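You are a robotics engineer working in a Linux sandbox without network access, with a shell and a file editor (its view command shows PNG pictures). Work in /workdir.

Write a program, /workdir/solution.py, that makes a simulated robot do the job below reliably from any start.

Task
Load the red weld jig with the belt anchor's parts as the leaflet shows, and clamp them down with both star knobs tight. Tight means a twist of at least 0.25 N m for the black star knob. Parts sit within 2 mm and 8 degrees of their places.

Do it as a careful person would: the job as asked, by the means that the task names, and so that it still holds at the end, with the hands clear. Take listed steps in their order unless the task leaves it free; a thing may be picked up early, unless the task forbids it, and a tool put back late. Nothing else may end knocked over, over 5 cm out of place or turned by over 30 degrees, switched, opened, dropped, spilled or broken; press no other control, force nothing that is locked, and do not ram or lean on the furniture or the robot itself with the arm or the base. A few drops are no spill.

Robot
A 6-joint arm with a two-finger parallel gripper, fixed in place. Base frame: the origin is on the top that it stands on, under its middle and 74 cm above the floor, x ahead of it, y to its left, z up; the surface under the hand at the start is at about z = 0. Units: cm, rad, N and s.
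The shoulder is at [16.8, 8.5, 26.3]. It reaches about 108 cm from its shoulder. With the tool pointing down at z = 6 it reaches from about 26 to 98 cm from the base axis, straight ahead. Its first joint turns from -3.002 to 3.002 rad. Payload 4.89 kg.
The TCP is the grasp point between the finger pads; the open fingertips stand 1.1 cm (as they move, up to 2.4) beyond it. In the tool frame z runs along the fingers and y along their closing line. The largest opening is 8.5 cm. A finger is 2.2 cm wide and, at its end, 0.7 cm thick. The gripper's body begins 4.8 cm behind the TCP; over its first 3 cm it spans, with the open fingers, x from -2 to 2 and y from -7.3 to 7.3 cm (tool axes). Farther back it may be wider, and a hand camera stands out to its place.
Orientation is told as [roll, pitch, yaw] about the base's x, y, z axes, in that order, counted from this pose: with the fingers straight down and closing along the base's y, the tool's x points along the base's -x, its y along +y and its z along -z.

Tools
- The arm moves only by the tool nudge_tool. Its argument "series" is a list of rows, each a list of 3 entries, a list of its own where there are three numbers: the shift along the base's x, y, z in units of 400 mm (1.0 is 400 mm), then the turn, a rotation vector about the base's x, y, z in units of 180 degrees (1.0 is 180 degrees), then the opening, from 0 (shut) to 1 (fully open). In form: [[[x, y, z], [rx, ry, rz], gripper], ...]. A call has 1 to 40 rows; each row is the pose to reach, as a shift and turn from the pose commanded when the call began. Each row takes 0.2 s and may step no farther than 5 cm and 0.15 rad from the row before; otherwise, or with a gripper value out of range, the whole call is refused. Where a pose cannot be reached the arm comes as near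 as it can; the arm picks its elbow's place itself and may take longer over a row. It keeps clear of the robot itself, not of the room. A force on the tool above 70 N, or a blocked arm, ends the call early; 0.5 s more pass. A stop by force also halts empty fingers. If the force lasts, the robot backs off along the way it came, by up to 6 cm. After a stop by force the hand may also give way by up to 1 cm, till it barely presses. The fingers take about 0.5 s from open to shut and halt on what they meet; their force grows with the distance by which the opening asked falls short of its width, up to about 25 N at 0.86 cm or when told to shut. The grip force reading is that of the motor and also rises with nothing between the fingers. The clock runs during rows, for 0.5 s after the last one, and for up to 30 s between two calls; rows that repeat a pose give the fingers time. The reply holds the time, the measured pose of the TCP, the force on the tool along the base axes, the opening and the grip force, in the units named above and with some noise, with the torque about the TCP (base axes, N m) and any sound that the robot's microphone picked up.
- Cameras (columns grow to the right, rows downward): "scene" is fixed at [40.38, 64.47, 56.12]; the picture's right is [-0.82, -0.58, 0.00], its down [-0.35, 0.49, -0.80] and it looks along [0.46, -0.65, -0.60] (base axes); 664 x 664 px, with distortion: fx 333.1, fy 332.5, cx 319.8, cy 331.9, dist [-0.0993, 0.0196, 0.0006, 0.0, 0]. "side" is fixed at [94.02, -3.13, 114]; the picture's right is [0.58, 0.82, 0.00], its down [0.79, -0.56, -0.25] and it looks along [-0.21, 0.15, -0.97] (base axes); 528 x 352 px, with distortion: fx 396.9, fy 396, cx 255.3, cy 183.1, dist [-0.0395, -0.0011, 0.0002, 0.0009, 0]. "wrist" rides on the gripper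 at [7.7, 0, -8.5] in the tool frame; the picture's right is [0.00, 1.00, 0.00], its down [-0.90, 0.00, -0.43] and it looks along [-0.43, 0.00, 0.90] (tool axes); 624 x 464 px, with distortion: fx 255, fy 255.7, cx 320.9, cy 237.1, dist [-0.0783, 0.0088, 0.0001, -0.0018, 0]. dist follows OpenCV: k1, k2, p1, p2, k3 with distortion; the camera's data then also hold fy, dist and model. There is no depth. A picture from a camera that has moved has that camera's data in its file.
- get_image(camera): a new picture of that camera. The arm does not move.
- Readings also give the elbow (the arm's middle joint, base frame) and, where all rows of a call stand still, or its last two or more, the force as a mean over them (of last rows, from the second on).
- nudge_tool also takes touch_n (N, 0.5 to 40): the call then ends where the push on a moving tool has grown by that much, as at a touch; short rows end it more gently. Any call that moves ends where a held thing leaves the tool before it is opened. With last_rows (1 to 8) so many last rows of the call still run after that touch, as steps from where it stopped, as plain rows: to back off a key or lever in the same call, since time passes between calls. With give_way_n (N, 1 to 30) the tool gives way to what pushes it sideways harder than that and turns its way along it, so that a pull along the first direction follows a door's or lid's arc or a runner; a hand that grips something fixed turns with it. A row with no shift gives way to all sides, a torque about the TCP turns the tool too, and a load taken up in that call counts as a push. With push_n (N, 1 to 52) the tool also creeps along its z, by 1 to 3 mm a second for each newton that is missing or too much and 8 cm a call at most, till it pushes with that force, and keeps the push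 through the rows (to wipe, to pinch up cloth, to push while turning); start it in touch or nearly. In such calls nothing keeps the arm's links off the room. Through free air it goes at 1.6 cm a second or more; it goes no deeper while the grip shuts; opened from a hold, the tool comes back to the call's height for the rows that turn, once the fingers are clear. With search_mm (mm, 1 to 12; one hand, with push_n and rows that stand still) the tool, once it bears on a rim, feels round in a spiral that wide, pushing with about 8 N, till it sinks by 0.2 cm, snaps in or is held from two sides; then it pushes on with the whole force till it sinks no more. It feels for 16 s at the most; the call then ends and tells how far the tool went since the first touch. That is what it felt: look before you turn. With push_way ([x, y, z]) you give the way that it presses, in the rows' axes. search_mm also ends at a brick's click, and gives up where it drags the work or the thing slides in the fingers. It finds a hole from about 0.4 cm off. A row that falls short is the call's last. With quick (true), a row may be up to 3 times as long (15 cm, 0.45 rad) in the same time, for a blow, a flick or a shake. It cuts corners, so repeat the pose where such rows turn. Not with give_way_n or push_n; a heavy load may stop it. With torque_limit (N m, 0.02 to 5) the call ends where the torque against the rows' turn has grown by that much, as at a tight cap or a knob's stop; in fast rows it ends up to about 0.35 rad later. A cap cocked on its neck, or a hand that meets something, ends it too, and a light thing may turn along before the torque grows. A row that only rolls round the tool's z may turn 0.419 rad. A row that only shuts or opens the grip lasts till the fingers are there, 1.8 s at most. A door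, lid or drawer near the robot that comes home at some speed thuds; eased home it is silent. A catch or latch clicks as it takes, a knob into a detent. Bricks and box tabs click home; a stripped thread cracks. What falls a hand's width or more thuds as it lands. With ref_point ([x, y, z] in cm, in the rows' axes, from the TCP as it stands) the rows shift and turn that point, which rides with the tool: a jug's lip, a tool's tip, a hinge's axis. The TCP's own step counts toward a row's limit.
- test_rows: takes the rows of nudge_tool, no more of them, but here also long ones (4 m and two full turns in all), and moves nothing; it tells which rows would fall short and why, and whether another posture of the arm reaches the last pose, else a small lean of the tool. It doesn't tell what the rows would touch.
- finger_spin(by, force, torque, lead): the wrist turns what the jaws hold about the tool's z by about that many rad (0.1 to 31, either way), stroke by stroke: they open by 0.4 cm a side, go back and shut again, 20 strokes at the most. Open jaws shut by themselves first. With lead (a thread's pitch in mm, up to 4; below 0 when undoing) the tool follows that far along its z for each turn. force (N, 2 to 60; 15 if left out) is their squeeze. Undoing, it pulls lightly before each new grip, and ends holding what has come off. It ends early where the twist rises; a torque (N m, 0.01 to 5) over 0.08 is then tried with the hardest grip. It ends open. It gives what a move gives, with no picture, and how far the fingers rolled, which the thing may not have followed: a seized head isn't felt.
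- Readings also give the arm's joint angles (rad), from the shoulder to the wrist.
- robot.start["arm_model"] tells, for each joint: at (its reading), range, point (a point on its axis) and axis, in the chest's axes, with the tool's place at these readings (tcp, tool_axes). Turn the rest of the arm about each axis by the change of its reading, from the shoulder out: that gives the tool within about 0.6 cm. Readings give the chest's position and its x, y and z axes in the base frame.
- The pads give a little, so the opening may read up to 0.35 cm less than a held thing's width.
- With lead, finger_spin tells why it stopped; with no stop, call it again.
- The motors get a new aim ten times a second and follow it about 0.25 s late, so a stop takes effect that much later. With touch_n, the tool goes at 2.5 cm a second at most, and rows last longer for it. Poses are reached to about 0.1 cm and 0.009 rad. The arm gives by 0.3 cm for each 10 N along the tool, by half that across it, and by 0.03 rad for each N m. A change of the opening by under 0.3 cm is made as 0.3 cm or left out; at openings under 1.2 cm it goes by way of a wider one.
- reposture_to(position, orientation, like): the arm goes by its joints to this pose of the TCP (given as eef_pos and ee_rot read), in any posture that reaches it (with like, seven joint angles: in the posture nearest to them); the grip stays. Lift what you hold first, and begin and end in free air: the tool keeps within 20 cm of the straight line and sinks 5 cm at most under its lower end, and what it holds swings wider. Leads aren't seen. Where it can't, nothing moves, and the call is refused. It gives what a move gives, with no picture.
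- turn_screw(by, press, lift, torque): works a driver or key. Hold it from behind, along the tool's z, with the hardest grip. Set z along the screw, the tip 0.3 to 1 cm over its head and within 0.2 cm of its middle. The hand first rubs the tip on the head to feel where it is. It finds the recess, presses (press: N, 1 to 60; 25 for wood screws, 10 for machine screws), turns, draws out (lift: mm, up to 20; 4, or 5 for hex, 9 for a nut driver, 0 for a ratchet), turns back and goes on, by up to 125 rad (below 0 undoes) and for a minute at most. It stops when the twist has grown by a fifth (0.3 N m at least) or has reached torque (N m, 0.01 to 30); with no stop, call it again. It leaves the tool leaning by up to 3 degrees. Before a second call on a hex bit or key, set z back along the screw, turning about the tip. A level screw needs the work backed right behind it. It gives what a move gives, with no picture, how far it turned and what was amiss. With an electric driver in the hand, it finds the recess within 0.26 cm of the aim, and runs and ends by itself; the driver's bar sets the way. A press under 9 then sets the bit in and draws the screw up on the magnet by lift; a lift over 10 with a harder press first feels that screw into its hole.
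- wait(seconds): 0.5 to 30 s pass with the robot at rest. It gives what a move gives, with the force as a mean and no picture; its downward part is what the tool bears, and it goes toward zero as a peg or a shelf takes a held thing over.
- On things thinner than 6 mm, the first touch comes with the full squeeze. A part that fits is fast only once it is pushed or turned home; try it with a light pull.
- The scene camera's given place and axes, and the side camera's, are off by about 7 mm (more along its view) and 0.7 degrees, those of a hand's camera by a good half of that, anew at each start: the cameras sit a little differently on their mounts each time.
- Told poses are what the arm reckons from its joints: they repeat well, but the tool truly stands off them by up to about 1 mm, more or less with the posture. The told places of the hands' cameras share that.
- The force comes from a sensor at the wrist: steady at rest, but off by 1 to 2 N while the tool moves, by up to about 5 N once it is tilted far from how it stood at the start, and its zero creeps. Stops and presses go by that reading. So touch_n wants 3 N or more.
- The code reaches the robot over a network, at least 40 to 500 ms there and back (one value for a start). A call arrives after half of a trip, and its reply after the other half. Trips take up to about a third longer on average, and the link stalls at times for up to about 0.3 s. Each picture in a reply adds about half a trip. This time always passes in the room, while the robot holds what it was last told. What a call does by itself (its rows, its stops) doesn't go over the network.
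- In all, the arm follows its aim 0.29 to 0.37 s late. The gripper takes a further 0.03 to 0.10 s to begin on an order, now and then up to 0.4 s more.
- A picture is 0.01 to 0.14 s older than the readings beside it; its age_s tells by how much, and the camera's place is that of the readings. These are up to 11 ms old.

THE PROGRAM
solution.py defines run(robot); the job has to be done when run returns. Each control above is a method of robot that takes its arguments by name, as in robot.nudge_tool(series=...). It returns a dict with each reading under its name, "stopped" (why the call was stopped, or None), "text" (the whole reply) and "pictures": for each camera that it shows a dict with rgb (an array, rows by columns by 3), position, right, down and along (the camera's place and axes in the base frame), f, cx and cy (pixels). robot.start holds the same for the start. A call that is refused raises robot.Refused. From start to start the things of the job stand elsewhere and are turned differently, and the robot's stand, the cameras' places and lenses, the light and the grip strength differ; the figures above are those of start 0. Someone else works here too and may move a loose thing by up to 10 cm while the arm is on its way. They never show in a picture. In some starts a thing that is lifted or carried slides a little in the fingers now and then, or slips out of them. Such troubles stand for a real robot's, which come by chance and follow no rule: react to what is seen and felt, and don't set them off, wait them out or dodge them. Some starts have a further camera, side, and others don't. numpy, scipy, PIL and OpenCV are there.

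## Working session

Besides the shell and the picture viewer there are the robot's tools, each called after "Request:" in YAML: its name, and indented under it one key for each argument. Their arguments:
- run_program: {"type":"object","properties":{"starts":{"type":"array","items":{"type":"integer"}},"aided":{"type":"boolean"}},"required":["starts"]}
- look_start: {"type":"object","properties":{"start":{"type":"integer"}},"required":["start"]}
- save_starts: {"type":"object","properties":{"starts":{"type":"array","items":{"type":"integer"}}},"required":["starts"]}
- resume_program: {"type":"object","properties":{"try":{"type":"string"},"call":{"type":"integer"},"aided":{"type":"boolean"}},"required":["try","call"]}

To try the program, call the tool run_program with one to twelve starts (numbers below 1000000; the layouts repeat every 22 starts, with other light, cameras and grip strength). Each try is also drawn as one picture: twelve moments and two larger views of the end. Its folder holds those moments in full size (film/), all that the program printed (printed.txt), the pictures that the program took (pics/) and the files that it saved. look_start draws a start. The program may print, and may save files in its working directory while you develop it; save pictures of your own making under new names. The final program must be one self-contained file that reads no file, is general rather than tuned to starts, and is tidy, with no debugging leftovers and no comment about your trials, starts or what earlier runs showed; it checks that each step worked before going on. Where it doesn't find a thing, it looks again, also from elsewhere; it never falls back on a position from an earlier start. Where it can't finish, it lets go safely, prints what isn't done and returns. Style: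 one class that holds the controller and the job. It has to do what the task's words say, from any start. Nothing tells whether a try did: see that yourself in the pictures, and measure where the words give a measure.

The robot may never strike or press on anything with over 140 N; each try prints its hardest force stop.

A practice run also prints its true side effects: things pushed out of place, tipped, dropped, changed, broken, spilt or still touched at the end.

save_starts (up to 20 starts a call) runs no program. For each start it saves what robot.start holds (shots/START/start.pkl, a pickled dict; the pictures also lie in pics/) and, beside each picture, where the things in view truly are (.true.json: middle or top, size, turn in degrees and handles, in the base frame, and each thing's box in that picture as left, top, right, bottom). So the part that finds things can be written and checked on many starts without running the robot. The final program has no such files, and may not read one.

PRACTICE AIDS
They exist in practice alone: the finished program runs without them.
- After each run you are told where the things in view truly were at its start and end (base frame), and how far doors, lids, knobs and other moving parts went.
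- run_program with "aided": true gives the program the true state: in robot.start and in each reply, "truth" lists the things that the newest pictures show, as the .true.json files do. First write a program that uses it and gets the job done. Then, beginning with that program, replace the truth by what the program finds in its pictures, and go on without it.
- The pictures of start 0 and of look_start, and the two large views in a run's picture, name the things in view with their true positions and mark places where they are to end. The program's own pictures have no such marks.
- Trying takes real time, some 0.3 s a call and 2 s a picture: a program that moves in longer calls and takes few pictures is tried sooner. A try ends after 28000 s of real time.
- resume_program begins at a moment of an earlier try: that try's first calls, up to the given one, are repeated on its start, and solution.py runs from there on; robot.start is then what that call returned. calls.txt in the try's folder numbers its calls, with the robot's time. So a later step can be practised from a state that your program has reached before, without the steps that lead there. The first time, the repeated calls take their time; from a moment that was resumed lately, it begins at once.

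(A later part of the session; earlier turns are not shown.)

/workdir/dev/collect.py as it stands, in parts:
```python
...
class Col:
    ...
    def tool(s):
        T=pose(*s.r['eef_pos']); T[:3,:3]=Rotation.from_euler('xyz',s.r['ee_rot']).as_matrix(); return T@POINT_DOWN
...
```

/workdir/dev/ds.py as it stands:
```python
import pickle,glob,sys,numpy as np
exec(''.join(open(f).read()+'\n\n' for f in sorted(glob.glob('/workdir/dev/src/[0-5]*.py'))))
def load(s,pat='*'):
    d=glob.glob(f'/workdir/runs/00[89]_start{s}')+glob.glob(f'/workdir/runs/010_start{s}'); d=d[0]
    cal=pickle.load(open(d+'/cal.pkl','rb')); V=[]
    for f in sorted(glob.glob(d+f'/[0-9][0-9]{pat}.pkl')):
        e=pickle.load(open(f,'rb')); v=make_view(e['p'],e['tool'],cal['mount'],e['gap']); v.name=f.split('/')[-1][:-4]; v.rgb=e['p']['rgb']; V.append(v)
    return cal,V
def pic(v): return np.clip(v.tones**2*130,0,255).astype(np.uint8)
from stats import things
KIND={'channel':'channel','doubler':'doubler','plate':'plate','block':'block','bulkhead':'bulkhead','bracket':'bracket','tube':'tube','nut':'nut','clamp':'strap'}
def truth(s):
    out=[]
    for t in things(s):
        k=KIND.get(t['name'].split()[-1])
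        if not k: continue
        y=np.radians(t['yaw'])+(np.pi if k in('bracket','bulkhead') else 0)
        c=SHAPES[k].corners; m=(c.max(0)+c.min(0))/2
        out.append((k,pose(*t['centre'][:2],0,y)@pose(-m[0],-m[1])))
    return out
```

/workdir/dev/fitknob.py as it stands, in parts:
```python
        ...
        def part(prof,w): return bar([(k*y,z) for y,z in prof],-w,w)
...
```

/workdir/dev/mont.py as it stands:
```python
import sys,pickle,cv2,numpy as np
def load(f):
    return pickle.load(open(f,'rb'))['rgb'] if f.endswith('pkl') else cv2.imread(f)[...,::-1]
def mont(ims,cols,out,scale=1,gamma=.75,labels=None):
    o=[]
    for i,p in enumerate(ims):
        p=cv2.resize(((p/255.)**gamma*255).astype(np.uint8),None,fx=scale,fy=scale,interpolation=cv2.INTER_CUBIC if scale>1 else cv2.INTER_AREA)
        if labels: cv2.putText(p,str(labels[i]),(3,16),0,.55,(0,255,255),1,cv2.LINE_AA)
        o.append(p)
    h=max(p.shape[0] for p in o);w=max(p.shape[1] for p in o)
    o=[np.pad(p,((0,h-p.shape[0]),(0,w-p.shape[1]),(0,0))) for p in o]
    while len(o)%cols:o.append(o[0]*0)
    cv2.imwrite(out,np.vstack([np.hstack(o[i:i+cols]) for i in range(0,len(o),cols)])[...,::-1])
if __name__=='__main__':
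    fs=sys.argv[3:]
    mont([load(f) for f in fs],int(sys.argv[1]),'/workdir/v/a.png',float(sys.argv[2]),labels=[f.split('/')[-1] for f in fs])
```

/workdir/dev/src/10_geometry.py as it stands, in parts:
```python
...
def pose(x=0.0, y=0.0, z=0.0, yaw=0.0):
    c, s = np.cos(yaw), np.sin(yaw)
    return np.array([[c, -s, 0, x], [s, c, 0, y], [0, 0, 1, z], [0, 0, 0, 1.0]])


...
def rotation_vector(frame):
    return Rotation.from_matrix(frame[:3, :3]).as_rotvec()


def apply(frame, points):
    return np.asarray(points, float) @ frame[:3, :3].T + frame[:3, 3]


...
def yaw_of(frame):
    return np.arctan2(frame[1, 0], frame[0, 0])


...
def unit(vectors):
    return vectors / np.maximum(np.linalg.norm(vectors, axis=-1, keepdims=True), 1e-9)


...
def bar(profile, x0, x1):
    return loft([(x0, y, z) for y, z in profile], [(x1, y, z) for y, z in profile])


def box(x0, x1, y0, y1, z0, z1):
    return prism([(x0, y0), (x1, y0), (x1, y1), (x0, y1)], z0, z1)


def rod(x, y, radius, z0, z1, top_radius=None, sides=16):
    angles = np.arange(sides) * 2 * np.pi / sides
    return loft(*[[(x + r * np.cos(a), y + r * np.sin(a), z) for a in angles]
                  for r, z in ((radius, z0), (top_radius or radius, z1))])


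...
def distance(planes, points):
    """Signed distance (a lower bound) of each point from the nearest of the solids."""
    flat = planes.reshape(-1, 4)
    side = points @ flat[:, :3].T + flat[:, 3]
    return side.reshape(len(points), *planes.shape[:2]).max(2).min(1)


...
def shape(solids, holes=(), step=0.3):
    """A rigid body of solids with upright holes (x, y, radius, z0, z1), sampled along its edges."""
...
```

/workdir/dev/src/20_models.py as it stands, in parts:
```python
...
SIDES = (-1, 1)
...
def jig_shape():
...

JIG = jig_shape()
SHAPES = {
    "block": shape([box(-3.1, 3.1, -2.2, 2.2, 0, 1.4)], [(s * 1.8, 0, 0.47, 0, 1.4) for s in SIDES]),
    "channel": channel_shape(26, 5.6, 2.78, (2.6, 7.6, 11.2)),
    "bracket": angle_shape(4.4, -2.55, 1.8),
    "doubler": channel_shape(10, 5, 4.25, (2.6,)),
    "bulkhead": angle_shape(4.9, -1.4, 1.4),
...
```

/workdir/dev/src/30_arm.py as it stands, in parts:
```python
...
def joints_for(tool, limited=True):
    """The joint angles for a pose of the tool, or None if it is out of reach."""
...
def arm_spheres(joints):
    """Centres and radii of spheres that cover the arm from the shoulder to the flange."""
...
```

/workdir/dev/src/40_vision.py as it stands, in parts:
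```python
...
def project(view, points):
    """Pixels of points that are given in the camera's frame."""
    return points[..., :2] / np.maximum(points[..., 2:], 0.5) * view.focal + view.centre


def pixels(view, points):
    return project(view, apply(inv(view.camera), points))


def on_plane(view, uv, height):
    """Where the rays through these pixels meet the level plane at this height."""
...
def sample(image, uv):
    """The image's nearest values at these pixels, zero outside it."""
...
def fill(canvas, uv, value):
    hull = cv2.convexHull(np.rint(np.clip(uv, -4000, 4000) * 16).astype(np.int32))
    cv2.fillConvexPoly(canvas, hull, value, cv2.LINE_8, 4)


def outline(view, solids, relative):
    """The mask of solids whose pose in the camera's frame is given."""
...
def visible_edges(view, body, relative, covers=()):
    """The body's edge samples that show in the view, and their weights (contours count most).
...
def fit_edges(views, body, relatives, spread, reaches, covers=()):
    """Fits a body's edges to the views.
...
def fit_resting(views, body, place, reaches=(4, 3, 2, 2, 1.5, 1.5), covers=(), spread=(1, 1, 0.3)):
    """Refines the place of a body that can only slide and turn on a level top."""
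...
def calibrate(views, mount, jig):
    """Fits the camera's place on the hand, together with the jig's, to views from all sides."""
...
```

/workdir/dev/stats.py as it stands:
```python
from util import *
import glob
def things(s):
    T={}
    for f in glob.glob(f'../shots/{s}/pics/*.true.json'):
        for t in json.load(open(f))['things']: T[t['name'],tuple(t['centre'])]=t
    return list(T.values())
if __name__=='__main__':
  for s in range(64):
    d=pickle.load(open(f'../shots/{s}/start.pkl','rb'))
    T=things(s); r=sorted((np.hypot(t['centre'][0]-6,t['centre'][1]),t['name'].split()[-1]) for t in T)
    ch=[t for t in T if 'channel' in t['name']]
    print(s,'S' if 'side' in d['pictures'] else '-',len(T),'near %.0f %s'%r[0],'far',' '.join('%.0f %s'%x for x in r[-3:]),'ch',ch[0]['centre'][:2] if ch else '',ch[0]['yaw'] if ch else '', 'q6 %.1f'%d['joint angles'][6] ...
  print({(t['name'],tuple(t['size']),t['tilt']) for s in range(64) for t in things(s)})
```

View /workdir/v/a.png

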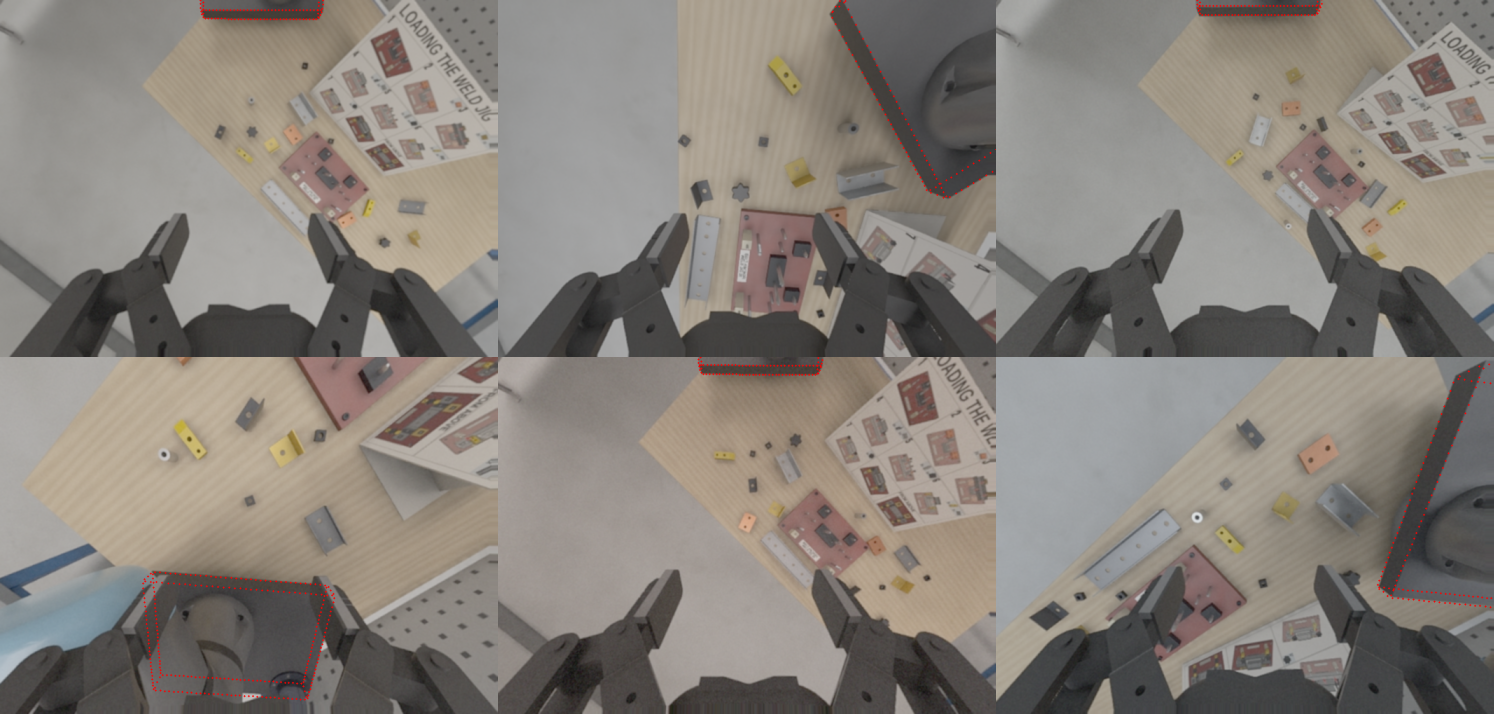

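```bash
cd /workdir/dev; python3 - <<'E'
p='src/20_models.py'; s=open(p).read()
s=s.replace('''JIG = jig_shape()
''','''JIG = jig_shape()
BENCH = box(-70, 70, -24.5, 50.5, -0.01, 0)
LEAFLET = shape([bar([(0, 0.1), (15.9, 25.5), (16.03, 25.42), (0.13, 0.02)], -20.7, 20.7)], step=1)
EASEL = shape([bar([(-0.3, 0), (15.7, 26.2), (16.9, 26.2), (22, 0)], -21.2, 21.2)], step=1)
STAND = shape([box(-21, 15.1, -21.5, 13, 6.8, 10.3), rod(0, 0, 14, 0, 6.8), rod(6, 0, 7.7, 10.3, 34)], step=1)
''')
s+='''COLOURS = {"block": "copper", "bracket": "yellow", "strap": "yellow", "channel": "steel",
           "doubler": "steel", "plate": "steel", "tube": "steel", "bulkhead": "black", "nut": "black",
           "knob": "black"}
REPEATS = {"block": 2, "channel": 2, "doubler": 2, "plate": 2, "nut": 4, "knob": 6, "tube": 16,
           "bracket": 1, "bulkhead": 1, "strap": 1}
'''
open(p,'w').write(s)
E
cat > src/45_detect.py <<'E'
def find_leaflet(views, jig, tint):
    """The leaflet's place behind the jig, from its pale margin against the wood, or None."""
    slope = [(0.53 * t, 0.85 * t) for t in np.linspace(1, 28, 10)]
    along = np.linspace(-20, 20, 15)
    on = [(x, 0.3, 0.5) for x in along] + [(s * 20.2, *at) for s in SIDES for at in slope]
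    off = [(x, -1, 0) for x in along] + [(s * 22.2, *at) for s in SIDES for at in [(-1, 0), (0, 0), *slope]]
    guesses = [jig @ pose(x, y, 0, yaw) for x in range(-16, 17) for y in np.arange(10, 29, 0.7)
               for yaw in np.arange(-0.35, 0.36, 0.035)]
    points = np.array([apply(guess, on + off) for guess in guesses], np.float32)
    merit = 0
    for view in views:
        level, red, blue = cv2.split(view.colours - np.float32([np.median(view.colours[view.free, 0]), *tint]))
        paper = np.where((blue - red > 0.15) & (red < 0) & (level > -0.4), 1, -1) * view.free
        votes = sample(paper, pixels(view, points))
        merit += votes[:, :len(on)].sum(1) - votes[:, len(on):].sum(1)
    place, support = fit_resting(views, LEAFLET, guesses[merit.argmax()], (8, 6, 4, 3, 2, 2), spread=(2, 2, 0.1))
    return place if support > 0.25 else None


def ramp(values, low, high):
    return np.clip((values - low) / (high - low), 0, 1)


def silhouette(view, body, place):
    return outline(view, body.solids, inv(view.camera) @ place) > 0


def grown(mask, width):
    return cv2.dilate(mask.astype(np.uint8), np.ones((2 * width + 1,) * 2, np.uint8)) > 0


def read_bench(view, tint, jig, fixtures):
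    """Notes where the view shows the bench top, and how much each pixel there looks like a part."""
    view.fixtures = fixtures
    covered = outline(view, [BENCH], inv(view.camera) @ jig) == 0
    for body, place in fixtures:
        covered |= silhouette(view, body, place)
    covered = covered.astype(np.uint8)
    centres, radii = arm_spheres(joints_for(view.tool, False))
    for centre, radius in zip(apply(inv(view.camera), centres), radii):
        if centre[2] > radius + 4:
            ball = centre + 1.15 * radius * unit(rod(0, 0, 1, -0.6, 0.6).corners)
            fill(covered, project(view, ball), 1)
    view.bench = view.free & ~grown(covered, 2)
    level, red, blue = cv2.split(view.colours - np.float32([0, *tint]))
    wooden = view.bench & (abs(red) < 0.07) & (abs(blue) < 0.09)
    for _ in range(3):
        sums = cv2.resize(np.dstack([level * wooden, wooden]), None, fx=1 / 4, fy=1 / 4, interpolation=cv2.INTER_AREA)
        sums = cv2.GaussianBlur(sums, (0, 0), 3) + 0.02 * cv2.GaussianBlur(sums, (0, 0), 12) + 1e-9
        shade = level - cv2.resize(sums[..., 0] / sums[..., 1], level.shape[::-1])
        wooden &= shade > -0.17
    copper = ramp(red, 0.07, 0.2) * ramp(blue + 1.8 * red, -0.15, 0.05)
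    yellow = ramp(-blue, 0.12, 0.35) * (1 - copper) * ramp(shade, -1.9, -1.3)
    plain = (1 - copper) * (1 - yellow)
    neutral = ramp(blue - red, 0.08, 0.28)
    view.looks = {
        "copper": copper, "yellow": yellow,
        "steel": plain * np.maximum(neutral, 0.7 * ramp(-shade, 0.1, 0.45)) * ramp(shade, -2.2, -1.0),
        "black": plain * np.maximum(neutral * ramp(-shade, 0.1, 0.5), ramp(-shade, 0.35, 0.9))}
    view.shade = shade


def turns(kind):
    """Yaws at which to try a part, close enough for its size."""
    period = 2 * np.pi / REPEATS[kind]
    radius = norm(SHAPES[kind].corners[:, :2], axis=1).max()
    return np.linspace(0, period, max(int(period * min(radius, 7) / 0.65), 1), endpoint=False)


def best_overlays(view, kind, evidence, blob):
    """Slides the part's outline over a blob at each yaw: the best few as (gain, place)."""
    body = SHAPES[kind]
    height = body.corners[:, 2].max() / 2
    rows, columns = np.nonzero(blob)
    anchor = on_plane(view, [columns.mean(), rows.mean()], height)
    found = []
    for yaw in turns(kind):
        place = pose(*anchor[:2], 0, yaw)
        outlines = [pixels(view, apply(place, solid.corners)) for solid in body.solids]
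        corner = np.floor(np.vstack(outlines).min(0))
        size = (np.vstack(outlines).max(0) - corner + 2).astype(int)
        if size.max() > 600:
            continue
        template = np.zeros(size[::-1], np.float32)
        for uv in outlines:
            fill(template, uv - corner, 1)
        if template.sum() > 4 * len(rows):
            continue
        low = np.array([columns.min(), rows.min()]) - size * 2 // 3
        span = np.array([np.ptp(columns), np.ptp(rows)]) + size * 4 // 3 + 2
        window = cv2.warpAffine(evidence, np.float32([[1, 0, -low[0]], [0, 1, -low[1]]]), span)
        _, gain, _, at = cv2.minMaxLoc(cv2.matchTemplate(window, template, cv2.TM_CCORR))
        middle = on_plane(view, pixels(view, anchor) + low + at - corner, height)
        found.append((gain, pose(*middle[:2], 0, yaw)))
    peaks = [each for k, each in enumerate(found) if each[0] >= max(found[k - 1][0], found[(k + 1) % len(found)][0])]
    return sorted(peaks, key=lambda each: -each[0])[:4]


def propose(view, kinds, taken):
    """Rough (kind, place) guesses for the blobs that no known part accounts for."""
    guesses = []
    for colour in {COLOURS[kind] for kind in kinds}:
        evidence = np.float32((2 * view.looks[colour] - 1) * (view.bench & ~taken))
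        for _ in range(3):
            solid = cv2.morphologyEx(np.uint8(evidence > 0.1), cv2.MORPH_OPEN, np.ones((3, 3), np.uint8))
            count, labels, stats, middles = cv2.connectedComponentsWithStats(solid)
            for label in range(1, count):
                per_cm = view.focal / apply(inv(view.camera), on_plane(view, middles[label], 1))[2]
                if per_cm < 3.5 or stats[label, cv2.CC_STAT_AREA] < 1.3 * per_cm ** 2:
                    continue
                found = [(gain, kind, place) for kind in kinds if COLOURS[kind] == colour
                         for gain, place in best_overlays(view, kind, evidence, labels == label)]
                if not found:
                    evidence[labels == label] = 0
                    continue
                most, kind, place = max(found, key=lambda each: each[0])
                guesses += [each[1:] for each in found if each[0] >= 0.75 * most]
                evidence[grown(silhouette(view, SHAPES[kind], place), 2)] = 0
    return guesses


def likeness(view, kind, place, taken):
    """How well a part's outline fits a blob of its colour (0 to 1), and the share of it in sight."""
    body = SHAPES[kind]
    corners = apply(inv(view.camera) @ place, body.corners)
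    mask = silhouette(view, body, place)
    if corners[:, 2].min() < 3 or not mask.any():
        return 0.0, 0.0
    inside = mask & view.bench & ~taken
    width = int(0.5 * view.focal / corners[:, 2].mean())
    around = grown(mask, width + 2) & ~grown(mask, 1) & view.bench & ~taken
    if inside.sum() < 12 or around.sum() < 12:
        return 0.0, 0.0
    looks = view.looks[COLOURS[kind]]
    share = inside.sum() / mask.sum() * sample(view.framed, project(view, body_points(view, body, place))).mean()
    return looks[inside].mean() - looks[around].mean(), share


def body_points(view, body, place):
    return apply(inv(view.camera) @ place, body.points)


def same_place(kind, one, other, slack=0.7):
    """Whether two poses put the part's body in the same place."""
    corners = SHAPES[kind].corners
    gaps = norm(apply(one, corners)[:, None] - apply(other, corners), axis=2)
    return gaps.min(1).max() < slack


def overlap(one, other):
    """Whether two parts would share the same room."""
    return any(distance(SHAPES[a.kind].planes, apply(inv(a.place) @ b.place, SHAPES[b.kind].points)).min() < -0.1
               or norm((a.place - b.place)[:2, 3]) < 1.5 for a, b in ((one, other), (other, one)))


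def find_parts(views, wanted, known):
    """Seeks parts of the wanted kinds (a list with repeats) beside the known ones."""
    taken = [grown(sum((silhouette(view, SHAPES[part.kind], part.place) for part in known), np.zeros(view.free.shape)) > 0, 2)
             for view in views]
    guesses = []
    for view, mask in zip(views, taken):
        for kind, place in propose(view, set(wanted), mask):
            if not any(kind == other and same_place(kind, place, at) for other, at in guesses):
                guesses.append((kind, place))
    candidates = []
    for kind, place in guesses:
        fits = np.array([likeness(view, kind, place, mask) for view, mask in zip(views, taken)])
        if fits[:, 1].max() < 0.5 or np.average(fits[:, 0], weights=fits[:, 1]) < 0.25:
            continue
        seeing = [(view, mask) for view, mask, fit in zip(views, taken, fits) if fit[1] > 0.3]
        place, support = fit_resting([view for view, _ in seeing], SHAPES[kind], place, covers=views[0].fixtures)
        fits = np.array([likeness(view, kind, place, mask) for view, mask in seeing])
        if fits[:, 1].max() > 0.5:
            candidates.append(Record(kind=kind, place=place, support=support, like=np.average(fits[:, 0], weights=fits[:, 1]), seen=fits[:,1].sum()))
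    return candidates
E
cat > det.py <<'E'
from ds import *
import time
ALL='block block channel bracket bracket doubler bulkhead bulkhead tube tube nut nut nut nut plate strap strap knob knob'.split()
def prep(s):
    cal,V=load(s); L=find_leaflet(V[:5],cal['jig'],cal['tint'])
    for v in V: read_bench(v,cal['tint'],cal['jig'],[(JIG,cal['jig']),(EASEL,L),(STAND,np.eye(4))])
    return cal,V
if __name__=='__main__':
    from mont import mont
    cal,V=prep(int(sys.argv[1])); ims=[]
    for v in (V[5],V[7],V[11]):
        l=v.looks; ims+=[pic(v),np.uint8(np.dstack([np.maximum(l['copper'],l['yellow']),np.maximum(l['yellow'],l['black']),l['steel']])*255*v.bench[...,None]+60*~v.bench[...,None])]
    mont(ims[::2]+ims[1::2],3,'/workdir/v/a.png',.9,gamma=1)
    t=time.time(); C=find_parts(V[5:11],ALL,[]); print(time.time()-t,len(C)); T=truth(int(sys.argv[1]))
    for c in sorted(C,key=lambda c:-c.support*c.like)[:60]:
        print(c.kind,c.place[:2,3].round(1),'%.2f %.2f %.1f'%(c.support,c.like,c.seen),'OK' if any(k==c.kind and same_place(k,p,c.place,.5) for k,p in T) else '',end=' | ')
E
python3 det.py 0
```

```text
6.930231094360352 94
strap [55.9 -9.4] 0.74 0.95 3.0 OK | block [80.6 30.3] 0.72 0.97 4.1 OK | strap [76.1 38.5] 0.73 0.94 4.3  | knob [47.7 -6.6] 0.74 0.84 4.0  | block [48.5  8.2] 0.73 0.84 3.7 OK | bracket [87.7 58.5] 0.70 0.87 3.0 OK | bracket [51.8  0.5] 0.68 0.88 3.7 OK | doubler [40.2 10.9] 0.63 0.83 2.9 OK | plate [75.5 55.7] 0.62 0.85 2.9 OK | knob [89.6 45.4] 0.63 0.83 4.0  | strap [56.  -9.3] 0.55 0.90 3.0  | strap [76.1 38.5] 0.55 0.90 4.4  | strap [76.1 38.5] 0.55 0.90 4.4  | nut [50.7 22.3] 0.67 0.74 2.3 OK | tube [37.4 -6.9] 0.72 0.69 3.4 OK | nut [50.7 22.3] 0.67 0.73 2.3 OK | bulkhead [94.  31.3] 0.60 0.80 3.3 OK | bulkhead [ 47.6 -18.3] 0.63 0.76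 3.0 OK | bulkhead [ 47.6 -18.3] 0.62 0.76 3.0 OK | channel [76.2  7.6] 0.52 0.89 4.8 OK | nut [88.2 19.6] 0.59 0.77 5.0 OK | nut [91.4 25.5] 0.60 0.74 5.4 OK | nut [91.4 25.5] 0.58 0.74 5.4 OK | nut [25.3 11.6] 0.55 0.78 2.0 OK | tube [85.3 23.2] 0.66 0.60 4.0 OK | nut [88.5 19.7] 0.48 0.70 4.9  | block [79.4 30.6] 0.43 0.73 3.7  | bracket [87.6 58. ] 0.43 0.71 3.0  | channel [75.4  6.9] 0.39 0.79 4.8  | bracket [87.6 58. ] 0.43 0.71 3.0  | doubler [75.5 55.7] 0.40 0.70 2.8  | plate [40.2 10.9] 0.46 0.61 3.0  | bracket [88.2 58.5] 0.38 0.72 3.0  | bracket [52.5  0.4] 0.37 0.70 3.9  | plate [40.2 10.9] 0.43 0.61 3.0  | bracket [52.1  0.2] 0.40 0.64 3.9  | bracket [51.9  1. ] 0.36 0.69 3.7  | block [80.3 29.1] 0.40 0.59 3.0  | block [47.2  8.4] 0.41 0.50 3.6  | nut [92.7 32. ] 0.32 0.63 3.6  | bracket [88.  58.1] 0.37 0.55 3.0  | bracket [51.9  0.8] 0.28 0.67 3.7  | bracket [52.6  1. ] 0.31 0.61 3.9  | doubler [76.1 55.6] 0.24 0.73 2.9  | block [80.8 29.9] 0.25 0.69 3.9  | block [80.5 30.1] 0.23 0.61 3.8  | bulkhead [90.4 46.3] 0.27 0.48 4.0  | block [80.  29.9] 0.23 0.56 3.5  | strap [89.3 58.4] 0.26 0.48 3.0  | tube [92.7 32.1] 0.36 0.34 3.0  | bulkhead [94.7 33.5] 0.36 0.33 3.0  | bracket [88.1 58.7] 0.19 0.60 3.0  | bulkhead [90.1 46.4] 0.21 0.49 4.0  | doubler [72.8 53.5] 0.24 0.42 2.5  | bracket [52.8  0.3] 0.17 0.60 3.8  | bulkhead [75.3 53. ] 0.28 0.35 2.9  | bracket [52.8  0. ] 0.16 0.61 3.7  | tube [88.8 44.8] 0.24 0.39 4.0  | tube [ 46.6 -17.2] 0.26 0.37 3.0  | nut [77.3 58.9] 0.24 0.38 3.0  | 
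```

View /workdir/v/a.png

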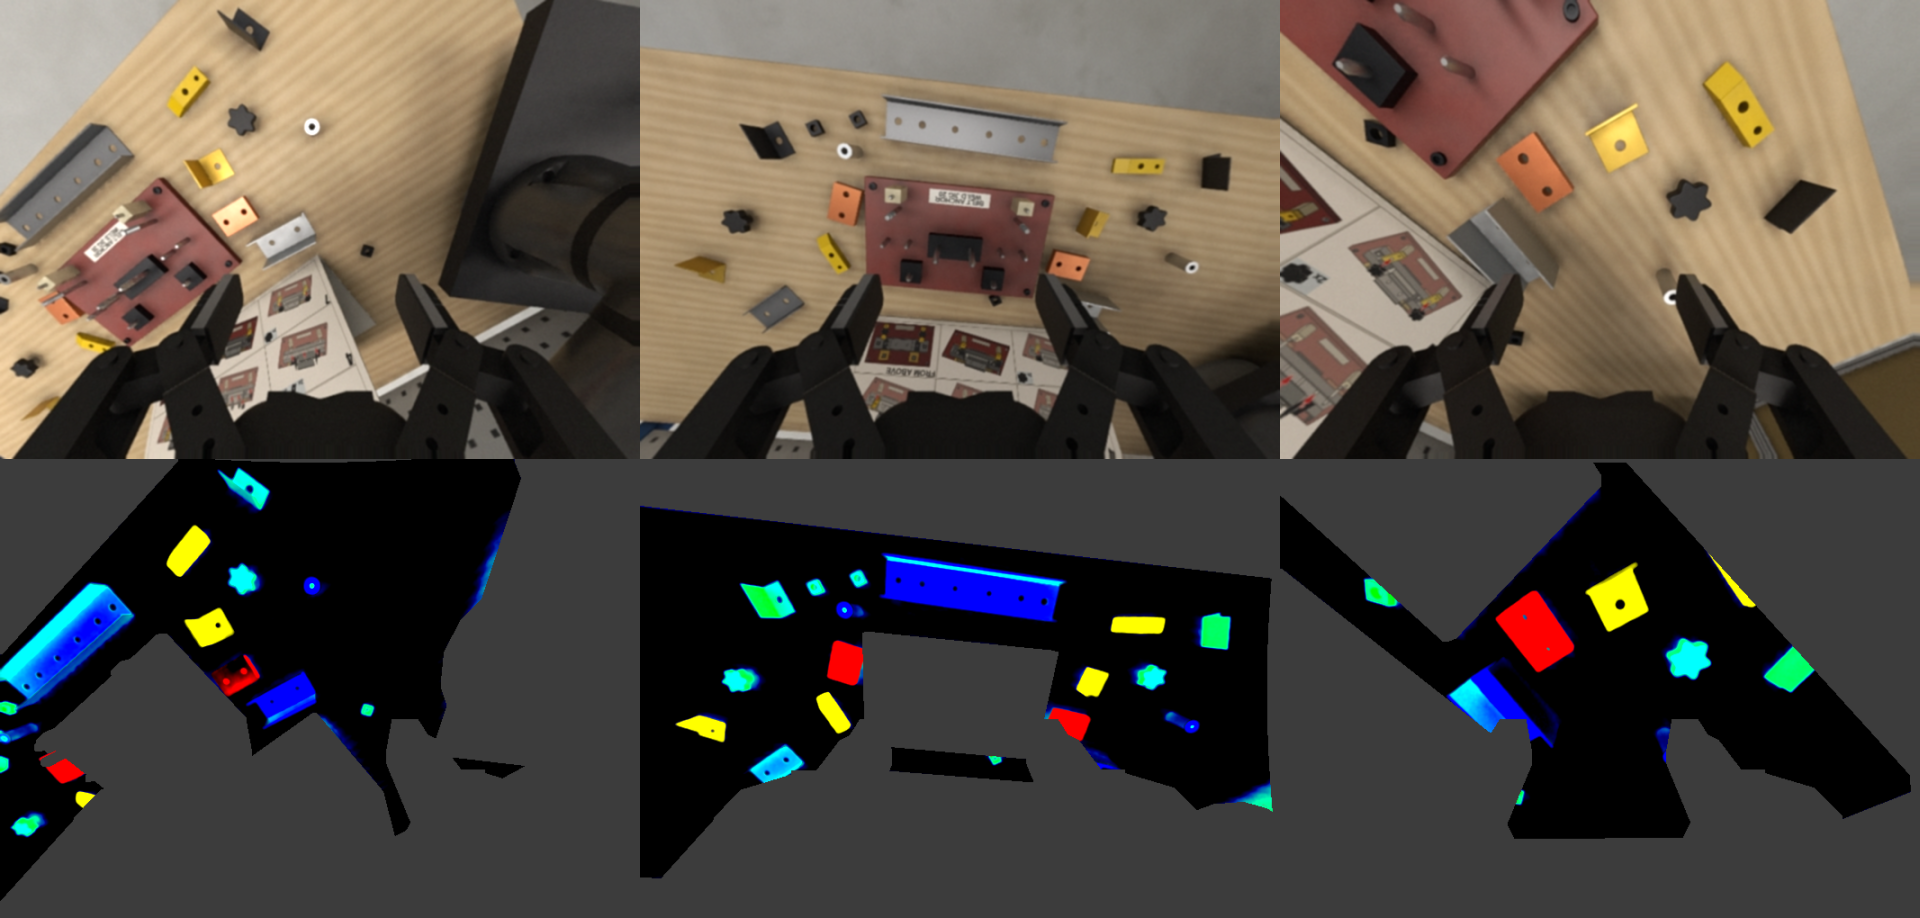

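```bash
cd /workdir/dev; python3 - <<'E'
p='src/40_vision.py'; s=open(p).read()
s=s.replace('np.clip(uv, -4000, 4000)','np.clip(uv, -60000, 60000)')
open(p,'w').write(s)
p='src/45_detect.py'; s=open(p).read()
a=s.index('    view.looks = {'); b=s.index('def turns')
s=s[:a]+'''    glare = 0.8 * ramp(shade, 0.14, 0.3)
    view.looks = {
        "copper": np.maximum(copper, glare * (1 - yellow) * (1 - neutral)),
        "yellow": np.maximum(yellow, glare * (1 - copper) * (1 - neutral) * ramp(-blue, 0, 0.1)),
        "steel": plain * np.maximum(neutral, 0.7 * ramp(-shade, 0.1, 0.45)) * ramp(shade, -2.2, -1.0),
        "black": plain * np.maximum(neutral * ramp(-shade, 0.1, 0.5), ramp(-shade, 0.35, 0.9))}


'''+s[b:]
a=s.index('def likeness')
s=s[:a]+'''def in_sight(view, body, place, taken):
    """The share of the body's edges that the view shows against the bare bench."""
    points = apply(inv(view.camera) @ place, body.points)
    return np.mean(sample(view.bench & ~taken, project(view, points)) & (points[:, 2] > 3))


def likeness(view, kind, place, taken):
    """How well the part's outline fits a blob of its colour, from 0 to 1."""
    mask = silhouette(view, SHAPES[kind], place)
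    width = int(0.5 * view.focal / norm(place[:3, 3] - view.camera[:3, 3]))
    inside = mask & view.bench & ~taken
    around = grown(mask, width + 2) & ~grown(mask, 1) & view.bench & ~taken
    looks = view.looks[COLOURS[kind]]
    return looks[inside].sum() / (inside.sum() + 3) - looks[around].sum() / (around.sum() + 3)


def covered_by(view, parts):
    mask = np.zeros(view.free.shape, bool)
    for part in parts:
        mask |= silhouette(view, SHAPES[part.kind], part.place)
    return grown(mask, 2)


def same_place(kind, one, other, slack=0.7):
    """Whether two poses put the part's body in the same place."""
    corners = SHAPES[kind].corners
    return norm(apply(one, corners)[:, None] - apply(other, corners), axis=2).min(1).max() < slack


def overlap(one, other):
    """Whether two parts would share the same room."""
    return norm((one.place - other.place)[:2, 3]) < 1.5 or any(
        distance(SHAPES[a.kind].planes, apply(inv(a.place) @ b.place, SHAPES[b.kind].points)).min() < -0.1
        for a, b in ((one, other), (other, one)))


def examine(views, taken, kind, place):
    """Fits a guess to the views that show it: the part with its merit, or None if none shows it."""
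    body = SHAPES[kind]
    shares = np.array([in_sight(view, body, place, mask) for view, mask in zip(views, taken)])
    if shares.max() < 0.45:
        return None
    seeing = [(view, mask) for view, mask, share in zip(views, taken, shares) if share > 0.3]

    def match(at):
        return np.average([likeness(view, kind, at, mask) for view, mask in seeing], weights=shares[shares > 0.3])

    if match(place) < 0.2:
        return Record(kind=kind, place=place, merit=0.0)
    place, support = fit_resting([view for view, _ in seeing], body, place, covers=views[0].fixtures)
    return Record(kind=kind, place=place, merit=support * match(place), seen=shares.sum())


def find_parts(views, wanted, known):
    """Seeks parts of the wanted kinds (a list with repeats) beside the known ones."""
    taken = [covered_by(view, known) for view in views]
    guesses = []
    for view, mask in zip(views, taken):
        for kind, place in propose(view, sorted(set(wanted)), mask):
            if not any(kind == other and same_place(kind, place, at) for other, at in guesses):
                guesses.append((kind, place))
    candidates = [examine(views, taken, *guess) for guess in guesses]
    candidates = [part for part in candidates if part and part.merit > LEAST_MERIT]
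    wanted, found = list(wanted), []
    for part in sorted(candidates, key=lambda part: -part.merit * part.seen ** 0.15):
        if part.kind in wanted and not any(overlap(part, other) for other in found + known):
            wanted.remove(part.kind)
            found.append(part)
    return found
'''
s='LEAST_MERIT = 0.2\n\n\n'+s
open(p,'w').write(s)
E
cat > det2.py <<'E'
from det import *
for s in map(int,sys.argv[1:]):
    cal,V=prep(s); T=truth(s); t=time.time(); F=find_parts(V[5:11],ALL,[]); t=time.time()-t
    ok=[any(k==c.kind and same_place(k,p,c.place,.6) for k,p in T) for c in F]
    miss=[(k,p[:2,3].round(0).tolist()) for k,p in T if not any(k==c.kind and same_place(k,p,c.place,.6) for c in F)]
    print(s,'%.0fs'%t,len(F),'ok',sum(ok),'min merit %.2f'%min(c.merit for c,o in zip(F,ok) if o),'other',[(c.kind,c.place[:2,3].round(0).tolist(),round(float(c.merit),2)) for c,o in zip(F,ok) if not o],'MISS',miss,flush=True)
E
export OMP_NUM_THREADS=1; (python3 det2.py 0 1 2 3 4 5 > o1.txt &  python3 det2.py 6 7 8 9 10 > o2.txt; wait); cat o1.txt o2.txt
```

```text
0 6s 19 ok 16 min merit 0.40 other [('strap', [76.0, 39.0], 0.74), ('knob', [48.0, -7.0], 0.62), ('knob', [90.0, 45.0], 0.52)] MISS []
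1 8s 19 ok 16 min merit 0.26 other [('strap', [84.0, 24.0], 0.7), ('knob', [72.0, 30.0], 0.61), ('knob', [43.0, -7.0], 0.54)] MISS []
2 9s 19 ok 16 min merit 0.24 other [('strap', [59.0, 3.0], 0.77), ('knob', [75.0, -37.0], 0.66), ('knob', [40.0, 8.0], 0.68)] MISS []
3 7s 19 ok 16 min merit 0.36 other [('strap', [76.0, 50.0], 0.82), ('knob', [90.0, 28.0], 0.61), ('knob', [64.0, 0.0], 0.56)] MISS []
4 7s 19 ok 16 min merit 0.42 other [('strap', [40.0, 7.0], 0.75), ('knob', [64.0, -2.0], 0.59), ('knob', [92.0, -56.0], 0.61)] MISS []
5 7s 19 ok 16 min merit 0.45 other [('strap', [43.0, -4.0], 0.75), ('knob', [58.0, 0.0], 0.6), ('knob', [80.0, -63.0], 0.63)] MISS []
6 7s 19 ok 16 min merit 0.37 other [('strap', [92.0, 30.0], 0.71), ('knob', [98.0, 46.0], 0.59), ('knob', [32.0, 9.0], 0.57)] MISS []
7 8s 18 ok 15 min merit 0.29 other [('strap', [73.0, 55.0], 0.57), ('knob', [17.0, 14.0], 0.52), ('knob', [86.0, 54.0], 0.43)] MISS [('tube', [52.0, 3.0])]
8 7s 19 ok 16 min merit 0.41 other [('strap', [46.0, -33.0], 0.8), ('knob', [48.0, -15.0], 0.7), ('knob', [32.0, -86.0], 0.7)] MISS []
9 7s 19 ok 16 min merit 0.31 other [('strap', [77.0, -14.0], 0.55), ('knob', [38.0, -40.0], 0.5), ('knob', [86.0, -41.0], 0.44)] MISS []
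10 7s 19 ok 16 min merit 0.35 other [('strap', [62.0, 36.0], 0.74), ('knob', [32.0, 2.0], 0.65), ('knob', [95.0, 37.0], 0.54)] MISS []
```

```bash
cd /workdir/dev; cat > det3.py <<'E'
from det import *
from mont import mont
ims=[];lab=[]
for s in (7,1,2):
    cal,V=prep(s); V=V[5:11]; T=truth(s); z=[np.zeros(v.free.shape,bool) for v in V]
    R=[examine(V,z,k,p) for k,p in T]; r=min(R,key=lambda r:r.merit if r else 0); k,p=T[R.index(r)] if r is None else (r.kind,r.place)
    print(s,k,r and r.merit)
    for v,m in zip(V,z):
        sh=in_sight(v,SHAPES[k],p,m); u=pixels(v,p[:3,3]+[0,0,1]); M=np.float32([[3,0,130-3*u[0]],[0,3,130-3*u[1]]])
        im=cv2.warpAffine(pic(v),M,(260,260),flags=cv2.INTER_CUBIC); idx,_=visible_edges(v,SHAPES[k],inv(v.camera)@p)
        for q in pixels(v,apply(p,SHAPES[k].points[idx])): cv2.circle(im,tuple(np.rint(M@[*q,1]).astype(int)),1,(255,0,0),-1)
        ims.append(im); lab.append('%.2f l%.2f s%.2f'%(sh,likeness(v,k,p,m),fit_resting([v],SHAPES[k],p)[1]))
mont(ims,6,'/workdir/v/a.png',1,labels=lab)
E
python3 det3.py
```

```text
7 tube 0.21629104461975068
1 tube 0.25644735642909894
2 tube 0.2391700189847133
```

View /workdir/v/a.png

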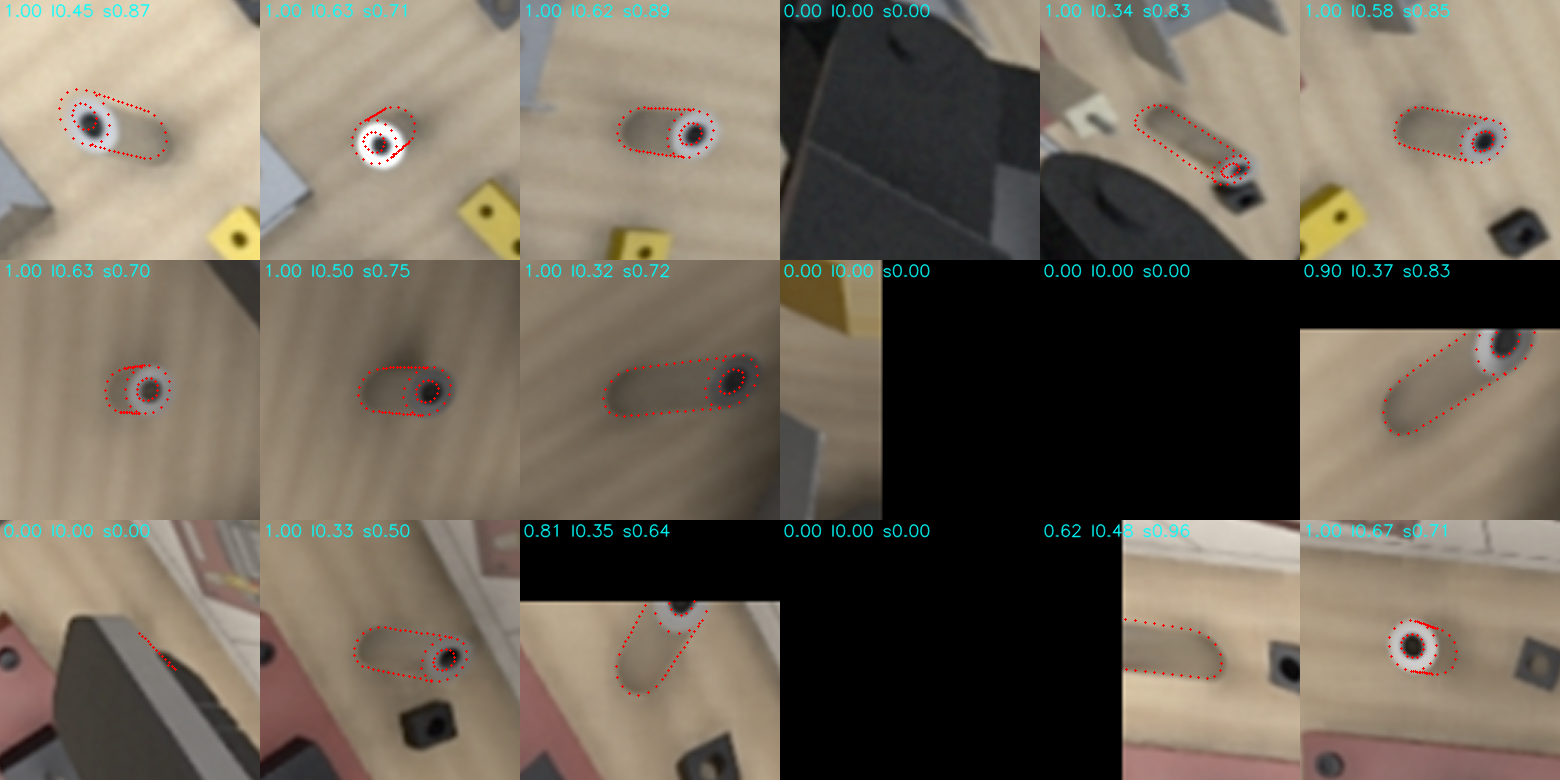

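```bash
cd /workdir/dev; cat > res.py <<'E'
from ds import *
for s in (0,2,4,7,9):
    cal,V=load(s); out=[]
    for v in V:
        rel=inv(v.camera)@cal['jig']
        if len(visible_edges(v,JIG,rel)[0])<250: continue
        x,sup=fit_edges([v],JIG,lambda x:[rel@pose(*x)],[1,1,1,.1],(5,4,3,2,2,1.5))
        out.append('%s %5.2f %5.2f %5.2f %6.3f'%(v.name[:3],*(cal['jig'][:3,:3]@x[:3]),x[3]))
    print(s,' | '.join(out))
E
python3 res.py
```

```text
0 00h  0.08 -0.15  0.13  0.002 | 01c -0.00 -0.01  0.02  0.000 | 02c -0.00  0.01 -0.00  0.000 | 03c  0.01 -0.00 -0.03 -0.000 | 04c -0.00  0.00  0.01  0.000 | 05s  0.16  0.08  0.03  0.001 | 06s  0.19  0.05  0.09 -0.004 | 07s -0.00  0.07 -0.01  0.000 | 08s -0.12  0.03  0.04  0.001 | 09s -0.20  0.05 -0.08 -0.002 | 10s -0.07  0.03 -0.01  0.000 | 11n  0.09  0.02  0.00  0.000 | 12n -0.13 -0.07 -0.06 -0.001
2 00h -0.14  0.07  0.06  0.001 | 01c  0.01 -0.01  0.01  0.000 | 02c -0.01 -0.00 -0.00 -0.000 | 03c -0.00  0.01 -0.01  0.000 | 04c  0.00 -0.00 -0.00 -0.001 | 05s -0.18 -0.04 -0.03 -0.000 | 06s -0.13 -0.07  0.05  0.001 | 07s -0.00 -0.03  0.01  0.001 | 09s  0.12  0.03 -0.18  0.000 | 10s -0.06  0.00  0.02 -0.000 | 11n -0.09 -0.03  0.01  0.000 | 12n  0.15  0.02 -0.06 -0.000
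4 00h -0.12 -0.05  0.12 -0.001 | 01c  0.01 -0.01 -0.02 -0.000 | 02c -0.01 -0.00  0.02  0.000 | 03c -0.01  0.00  0.00 -0.000 | 04c  0.00  0.01  0.00 -0.000 | 05s  0.09  0.18 -0.08  0.001 | 06s -0.03  0.20 -0.11 -0.000 | 07s  0.02  0.06 -0.02 -0.000 | 08s -0.05 -0.10 -0.04  0.000 | 10s  0.05 -0.02  0.04  0.000 | 11n -0.03  0.16 -0.04 -0.000 | 12n -0.04 -0.14 -0.01 -0.001
7 00h -0.41  0.06 -0.06  0.001 | 01c  0.01 -0.00  0.01 -0.001 | 02c  0.00  0.01  0.01  0.001 | 03c -0.01 -0.03 -0.01 -0.001 | 04c -0.00  0.01 -0.00  0.000 | 05s -0.17  0.31 -0.14  0.001 | 06s -0.18  0.20 -0.14 -0.002 | 07s -0.06 -0.10  0.01 -0.000 | 08s  0.06 -0.31  0.01 -0.001 | 09s  0.24 -0.30  0.04 -0.000 | 10s  0.06  0.02  0.01  0.000 | 11n -0.14  0.23 -0.06  0.001 | 12n  0.09 -0.25  0.04 -0.000
9 00h -0.20 -0.15  0.25 -0.000 | 01c -0.01  0.02 -0.01  0.000 | 02c  0.02 -0.01 -0.01  0.000 | 03c -0.01  0.00 -0.00 -0.000 | 04c -0.01 -0.01  0.02 -0.000 | 05s  0.07 -0.31 -0.06  0.001 | 06s  0.20 -0.32 -0.04 -0.003 | 07s  0.11 -0.03 -0.02  0.001 | 08s  0.01  0.28  0.13  0.000 | 09s -0.22  0.36  0.03 -0.003 | 10s -0.07  0.04  0.01 -0.000 | 11n  0.05 -0.16 -0.12  0.000 | 12n -0.16  0.22  0.03 -0.001
```

```bash
cd /workdir/dev; cat > recal.py <<'E'
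from ds import *
for s in range(11):
    cal,V=load(s); out=[]
    m,j,sup=calibrate(V[:11],cal['mount'],cal['jig']); d=inv(cal['mount'])@m
    print(s,'sup %.2f'%sup,d[:3,3].round(2),rotation_vector(d).round(4),'jig yaw',np.degrees(yaw_of(j)).round(2))
    cal.update(mount=m,jig=j); pickle.dump(cal,open(f'/workdir/runs/008_start{s}/cal.pkl','wb'))
    if s not in (0,7,9): continue
    for v in V:
        v.camera=v.tool@m; rel=inv(v.camera)@j
        if len(visible_edges(v,JIG,rel)[0])<250: continue
        x,sup=fit_edges([v],JIG,lambda x:[rel@pose(*x)],[1,1,1,.1],(5,4,3,2,2,1.5))
        out.append('%s %5.2f %5.2f %5.2f %6.3f'%(v.name[:3],*(j[:3,:3]@x[:3]),x[3]))
    print(s,' | '.join(out))
E
python3 recal.py
```

```text
0 sup 0.77 [-0.07  0.03  0.02] [ 0.0015  0.0029 -0.0013] jig yaw 44.96
0 00h -0.03 -0.05  0.22  0.001 | 01c  0.01 -0.02  0.01  0.000 | 02c  0.00  0.01 -0.01 -0.000 | 03c  0.00 -0.01 -0.03 -0.000 | 04c -0.00 -0.01 -0.01 -0.000 | 05s  0.11  0.13 -0.11  0.001 | 06s  0.12  0.06  0.00 -0.005 | 07s -0.02  0.01 -0.03 -0.000 | 08s -0.06 -0.04 -0.03  0.001 | 09s -0.12 -0.02 -0.13 -0.003 | 10s -0.02  0.03  0.00 -0.001 | 11n  0.04  0.06 -0.04  0.000 | 12n -0.10 -0.12 -0.09 -0.001
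1 sup 0.82 [ 0.01 -0.04  0.01] [-0.0012 -0.0013  0.0038] jig yaw 45.02
2 sup 0.83 [ 0.05 -0.06 -0.  ] [-0.0022 -0.0025  0.0025] jig yaw 135.02
3 sup 0.79 [-0.02 -0.02  0.  ] [-0.0007 -0.0001  0.0036] jig yaw 45.06
4 sup 0.80 [-0.02 -0.06  0.  ] [-0.0022  0.0017 -0.0036] jig yaw 134.97
5 sup 0.78 [-0.01 -0.02 -0.  ] [-0.0008  0.      0.0018] jig yaw 134.99
6 sup 0.77 [-0.02  0.01  0.01] [ 0.0005  0.0017 -0.0022] jig yaw 45.03
7 sup 0.80 [ 0.02 -0.02 -0.  ] [-0.0005 -0.0032  0.009 ] jig yaw 44.98
7 00h -0.06 -0.04 -0.14  0.001 | 01c  0.01  0.00  0.01 -0.001 | 02c  0.01  0.02  0.01  0.000 | 03c -0.01 -0.02 -0.01 -0.001 | 04c -0.00  0.01 -0.01 -0.000 | 05s  0.03  0.05 -0.13  0.001 | 06s  0.12  0.07 -0.11 -0.002 | 07s  0.02 -0.01  0.01 -0.000 | 08s -0.07 -0.01  0.04 -0.001 | 09s -0.07 -0.08  0.03 -0.001 | 10s -0.00 -0.00  0.01  0.000 | 11n  0.06  0.09 -0.08  0.000 | 12n -0.07 -0.05  0.06 -0.001
8 sup 0.81 [-0.01 -0.04  0.  ] [-0.0013  0.0004  0.0006] jig yaw 90.04
9 sup 0.76 [-0.06 -0.03 -0.  ] [-0.0011  0.0041 -0.0076] jig yaw -0.01
9 00h  0.00  0.03  0.20 -0.001 | 01c -0.01  0.02 -0.02  0.000 | 02c  0.02 -0.01 -0.02  0.000 | 03c -0.01  0.01 -0.00 -0.000 | 04c -0.01 -0.01  0.01 -0.000 | 05s  0.11  0.00 -0.09  0.001 | 06s  0.10 -0.03 -0.04 -0.003 | 07s  0.01 -0.02 -0.01  0.000 | 08s -0.06 -0.00  0.14 -0.000 | 09s -0.15  0.01  0.05 -0.003 | 10s  0.00  0.01  0.03  0.000 | 12n -0.15  0.00  0.05 -0.001
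10 sup 0.83 [-0.04 -0.02  0.  ] [-0.0009  0.0029 -0.0046] jig yaw 45.02
```

```bash
cd /workdir/dev; python3 - <<'E'
p='src/45_detect.py'; s=open(p).read()
s=s.replace('''def turns(kind):''','''def coloured(kind, place):
    """The shape that shows the part's colour: a standing tube's side only mirrors the bench."""
    return TUBE_TOP if kind == "tube" and place[2, 2] > 0.9 else SHAPES[kind]


def turns(kind):''')
s=s.replace('''    body = SHAPES[kind]
    height = body.corners[:, 2].max() / 2
''','''    body = coloured(kind, np.eye(4))
    height = body.corners[:, 2].mean()
''')
s=s.replace('''    inside = mask & view.bench & ~taken
    around =''','''    inside = silhouette(view, coloured(kind, place), place) & view.bench & ~taken
    around =''')
s=s.replace('''    place, support = fit_resting([view for view, _ in seeing], body, place, covers=views[0].fixtures)
''','''    covers = views[0].fixtures
    place, support = fit_resting([view for view, _ in seeing], body, place, covers=covers)
    if len(seeing) > 1:
        support = np.mean([fit_resting([view], body, place, (2, 1.5), covers, (0.1, 0.1, 0.02))[1]
                           for view, _ in seeing])
''')
s=s.replace('''        "steel": plain *''','''        "tube": plain * np.maximum(neutral, ramp(-shade, 0.5, 0.9)) * cv2.dilate(neutral * ramp(shade, -1.2, -0.7), np.ones((9, 9))),
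        "steel": plain *''')
open(p,'w').write(s)
p='src/20_models.py'; s=open(p).read()
s=s.replace('''COLOURS = {''','''TUBE_TOP = shape([rod(0, 0, 1, 3.9, 4)])
COLOURS = {''').replace('"tube": "steel"','"tube": "tube"')
open(p,'w').write(s)
E
export OMP_NUM_THREADS=1; sed -i 's/,.6)/,.45)/g' det2.py; (python3 det2.py 0 1 2 3 4 5 > o1.txt &  python3 det2.py 6 7 8 9 10 > o2.txt; wait); cat o1.txt o2.txt | sed 's/other.*MISS/MISS/'
```

```text
0 9s 19 ok 16 min merit 0.49 MISS []
1 10s 19 ok 16 min merit 0.42 MISS []
2 11s 19 ok 16 min merit 0.48 MISS []
3 9s 19 ok 16 min merit 0.53 MISS []
4 9s 19 ok 16 min merit 0.53 MISS []
5 9s 19 ok 16 min merit 0.46 MISS []
6 10s 19 ok 16 min merit 0.49 MISS []
7 9s 19 ok 16 min merit 0.49 MISS []
8 9s 19 ok 16 min merit 0.51 MISS []
9 8s 19 ok 16 min merit 0.40 MISS []
10 9s 19 ok 16 min merit 0.56 MISS []
```

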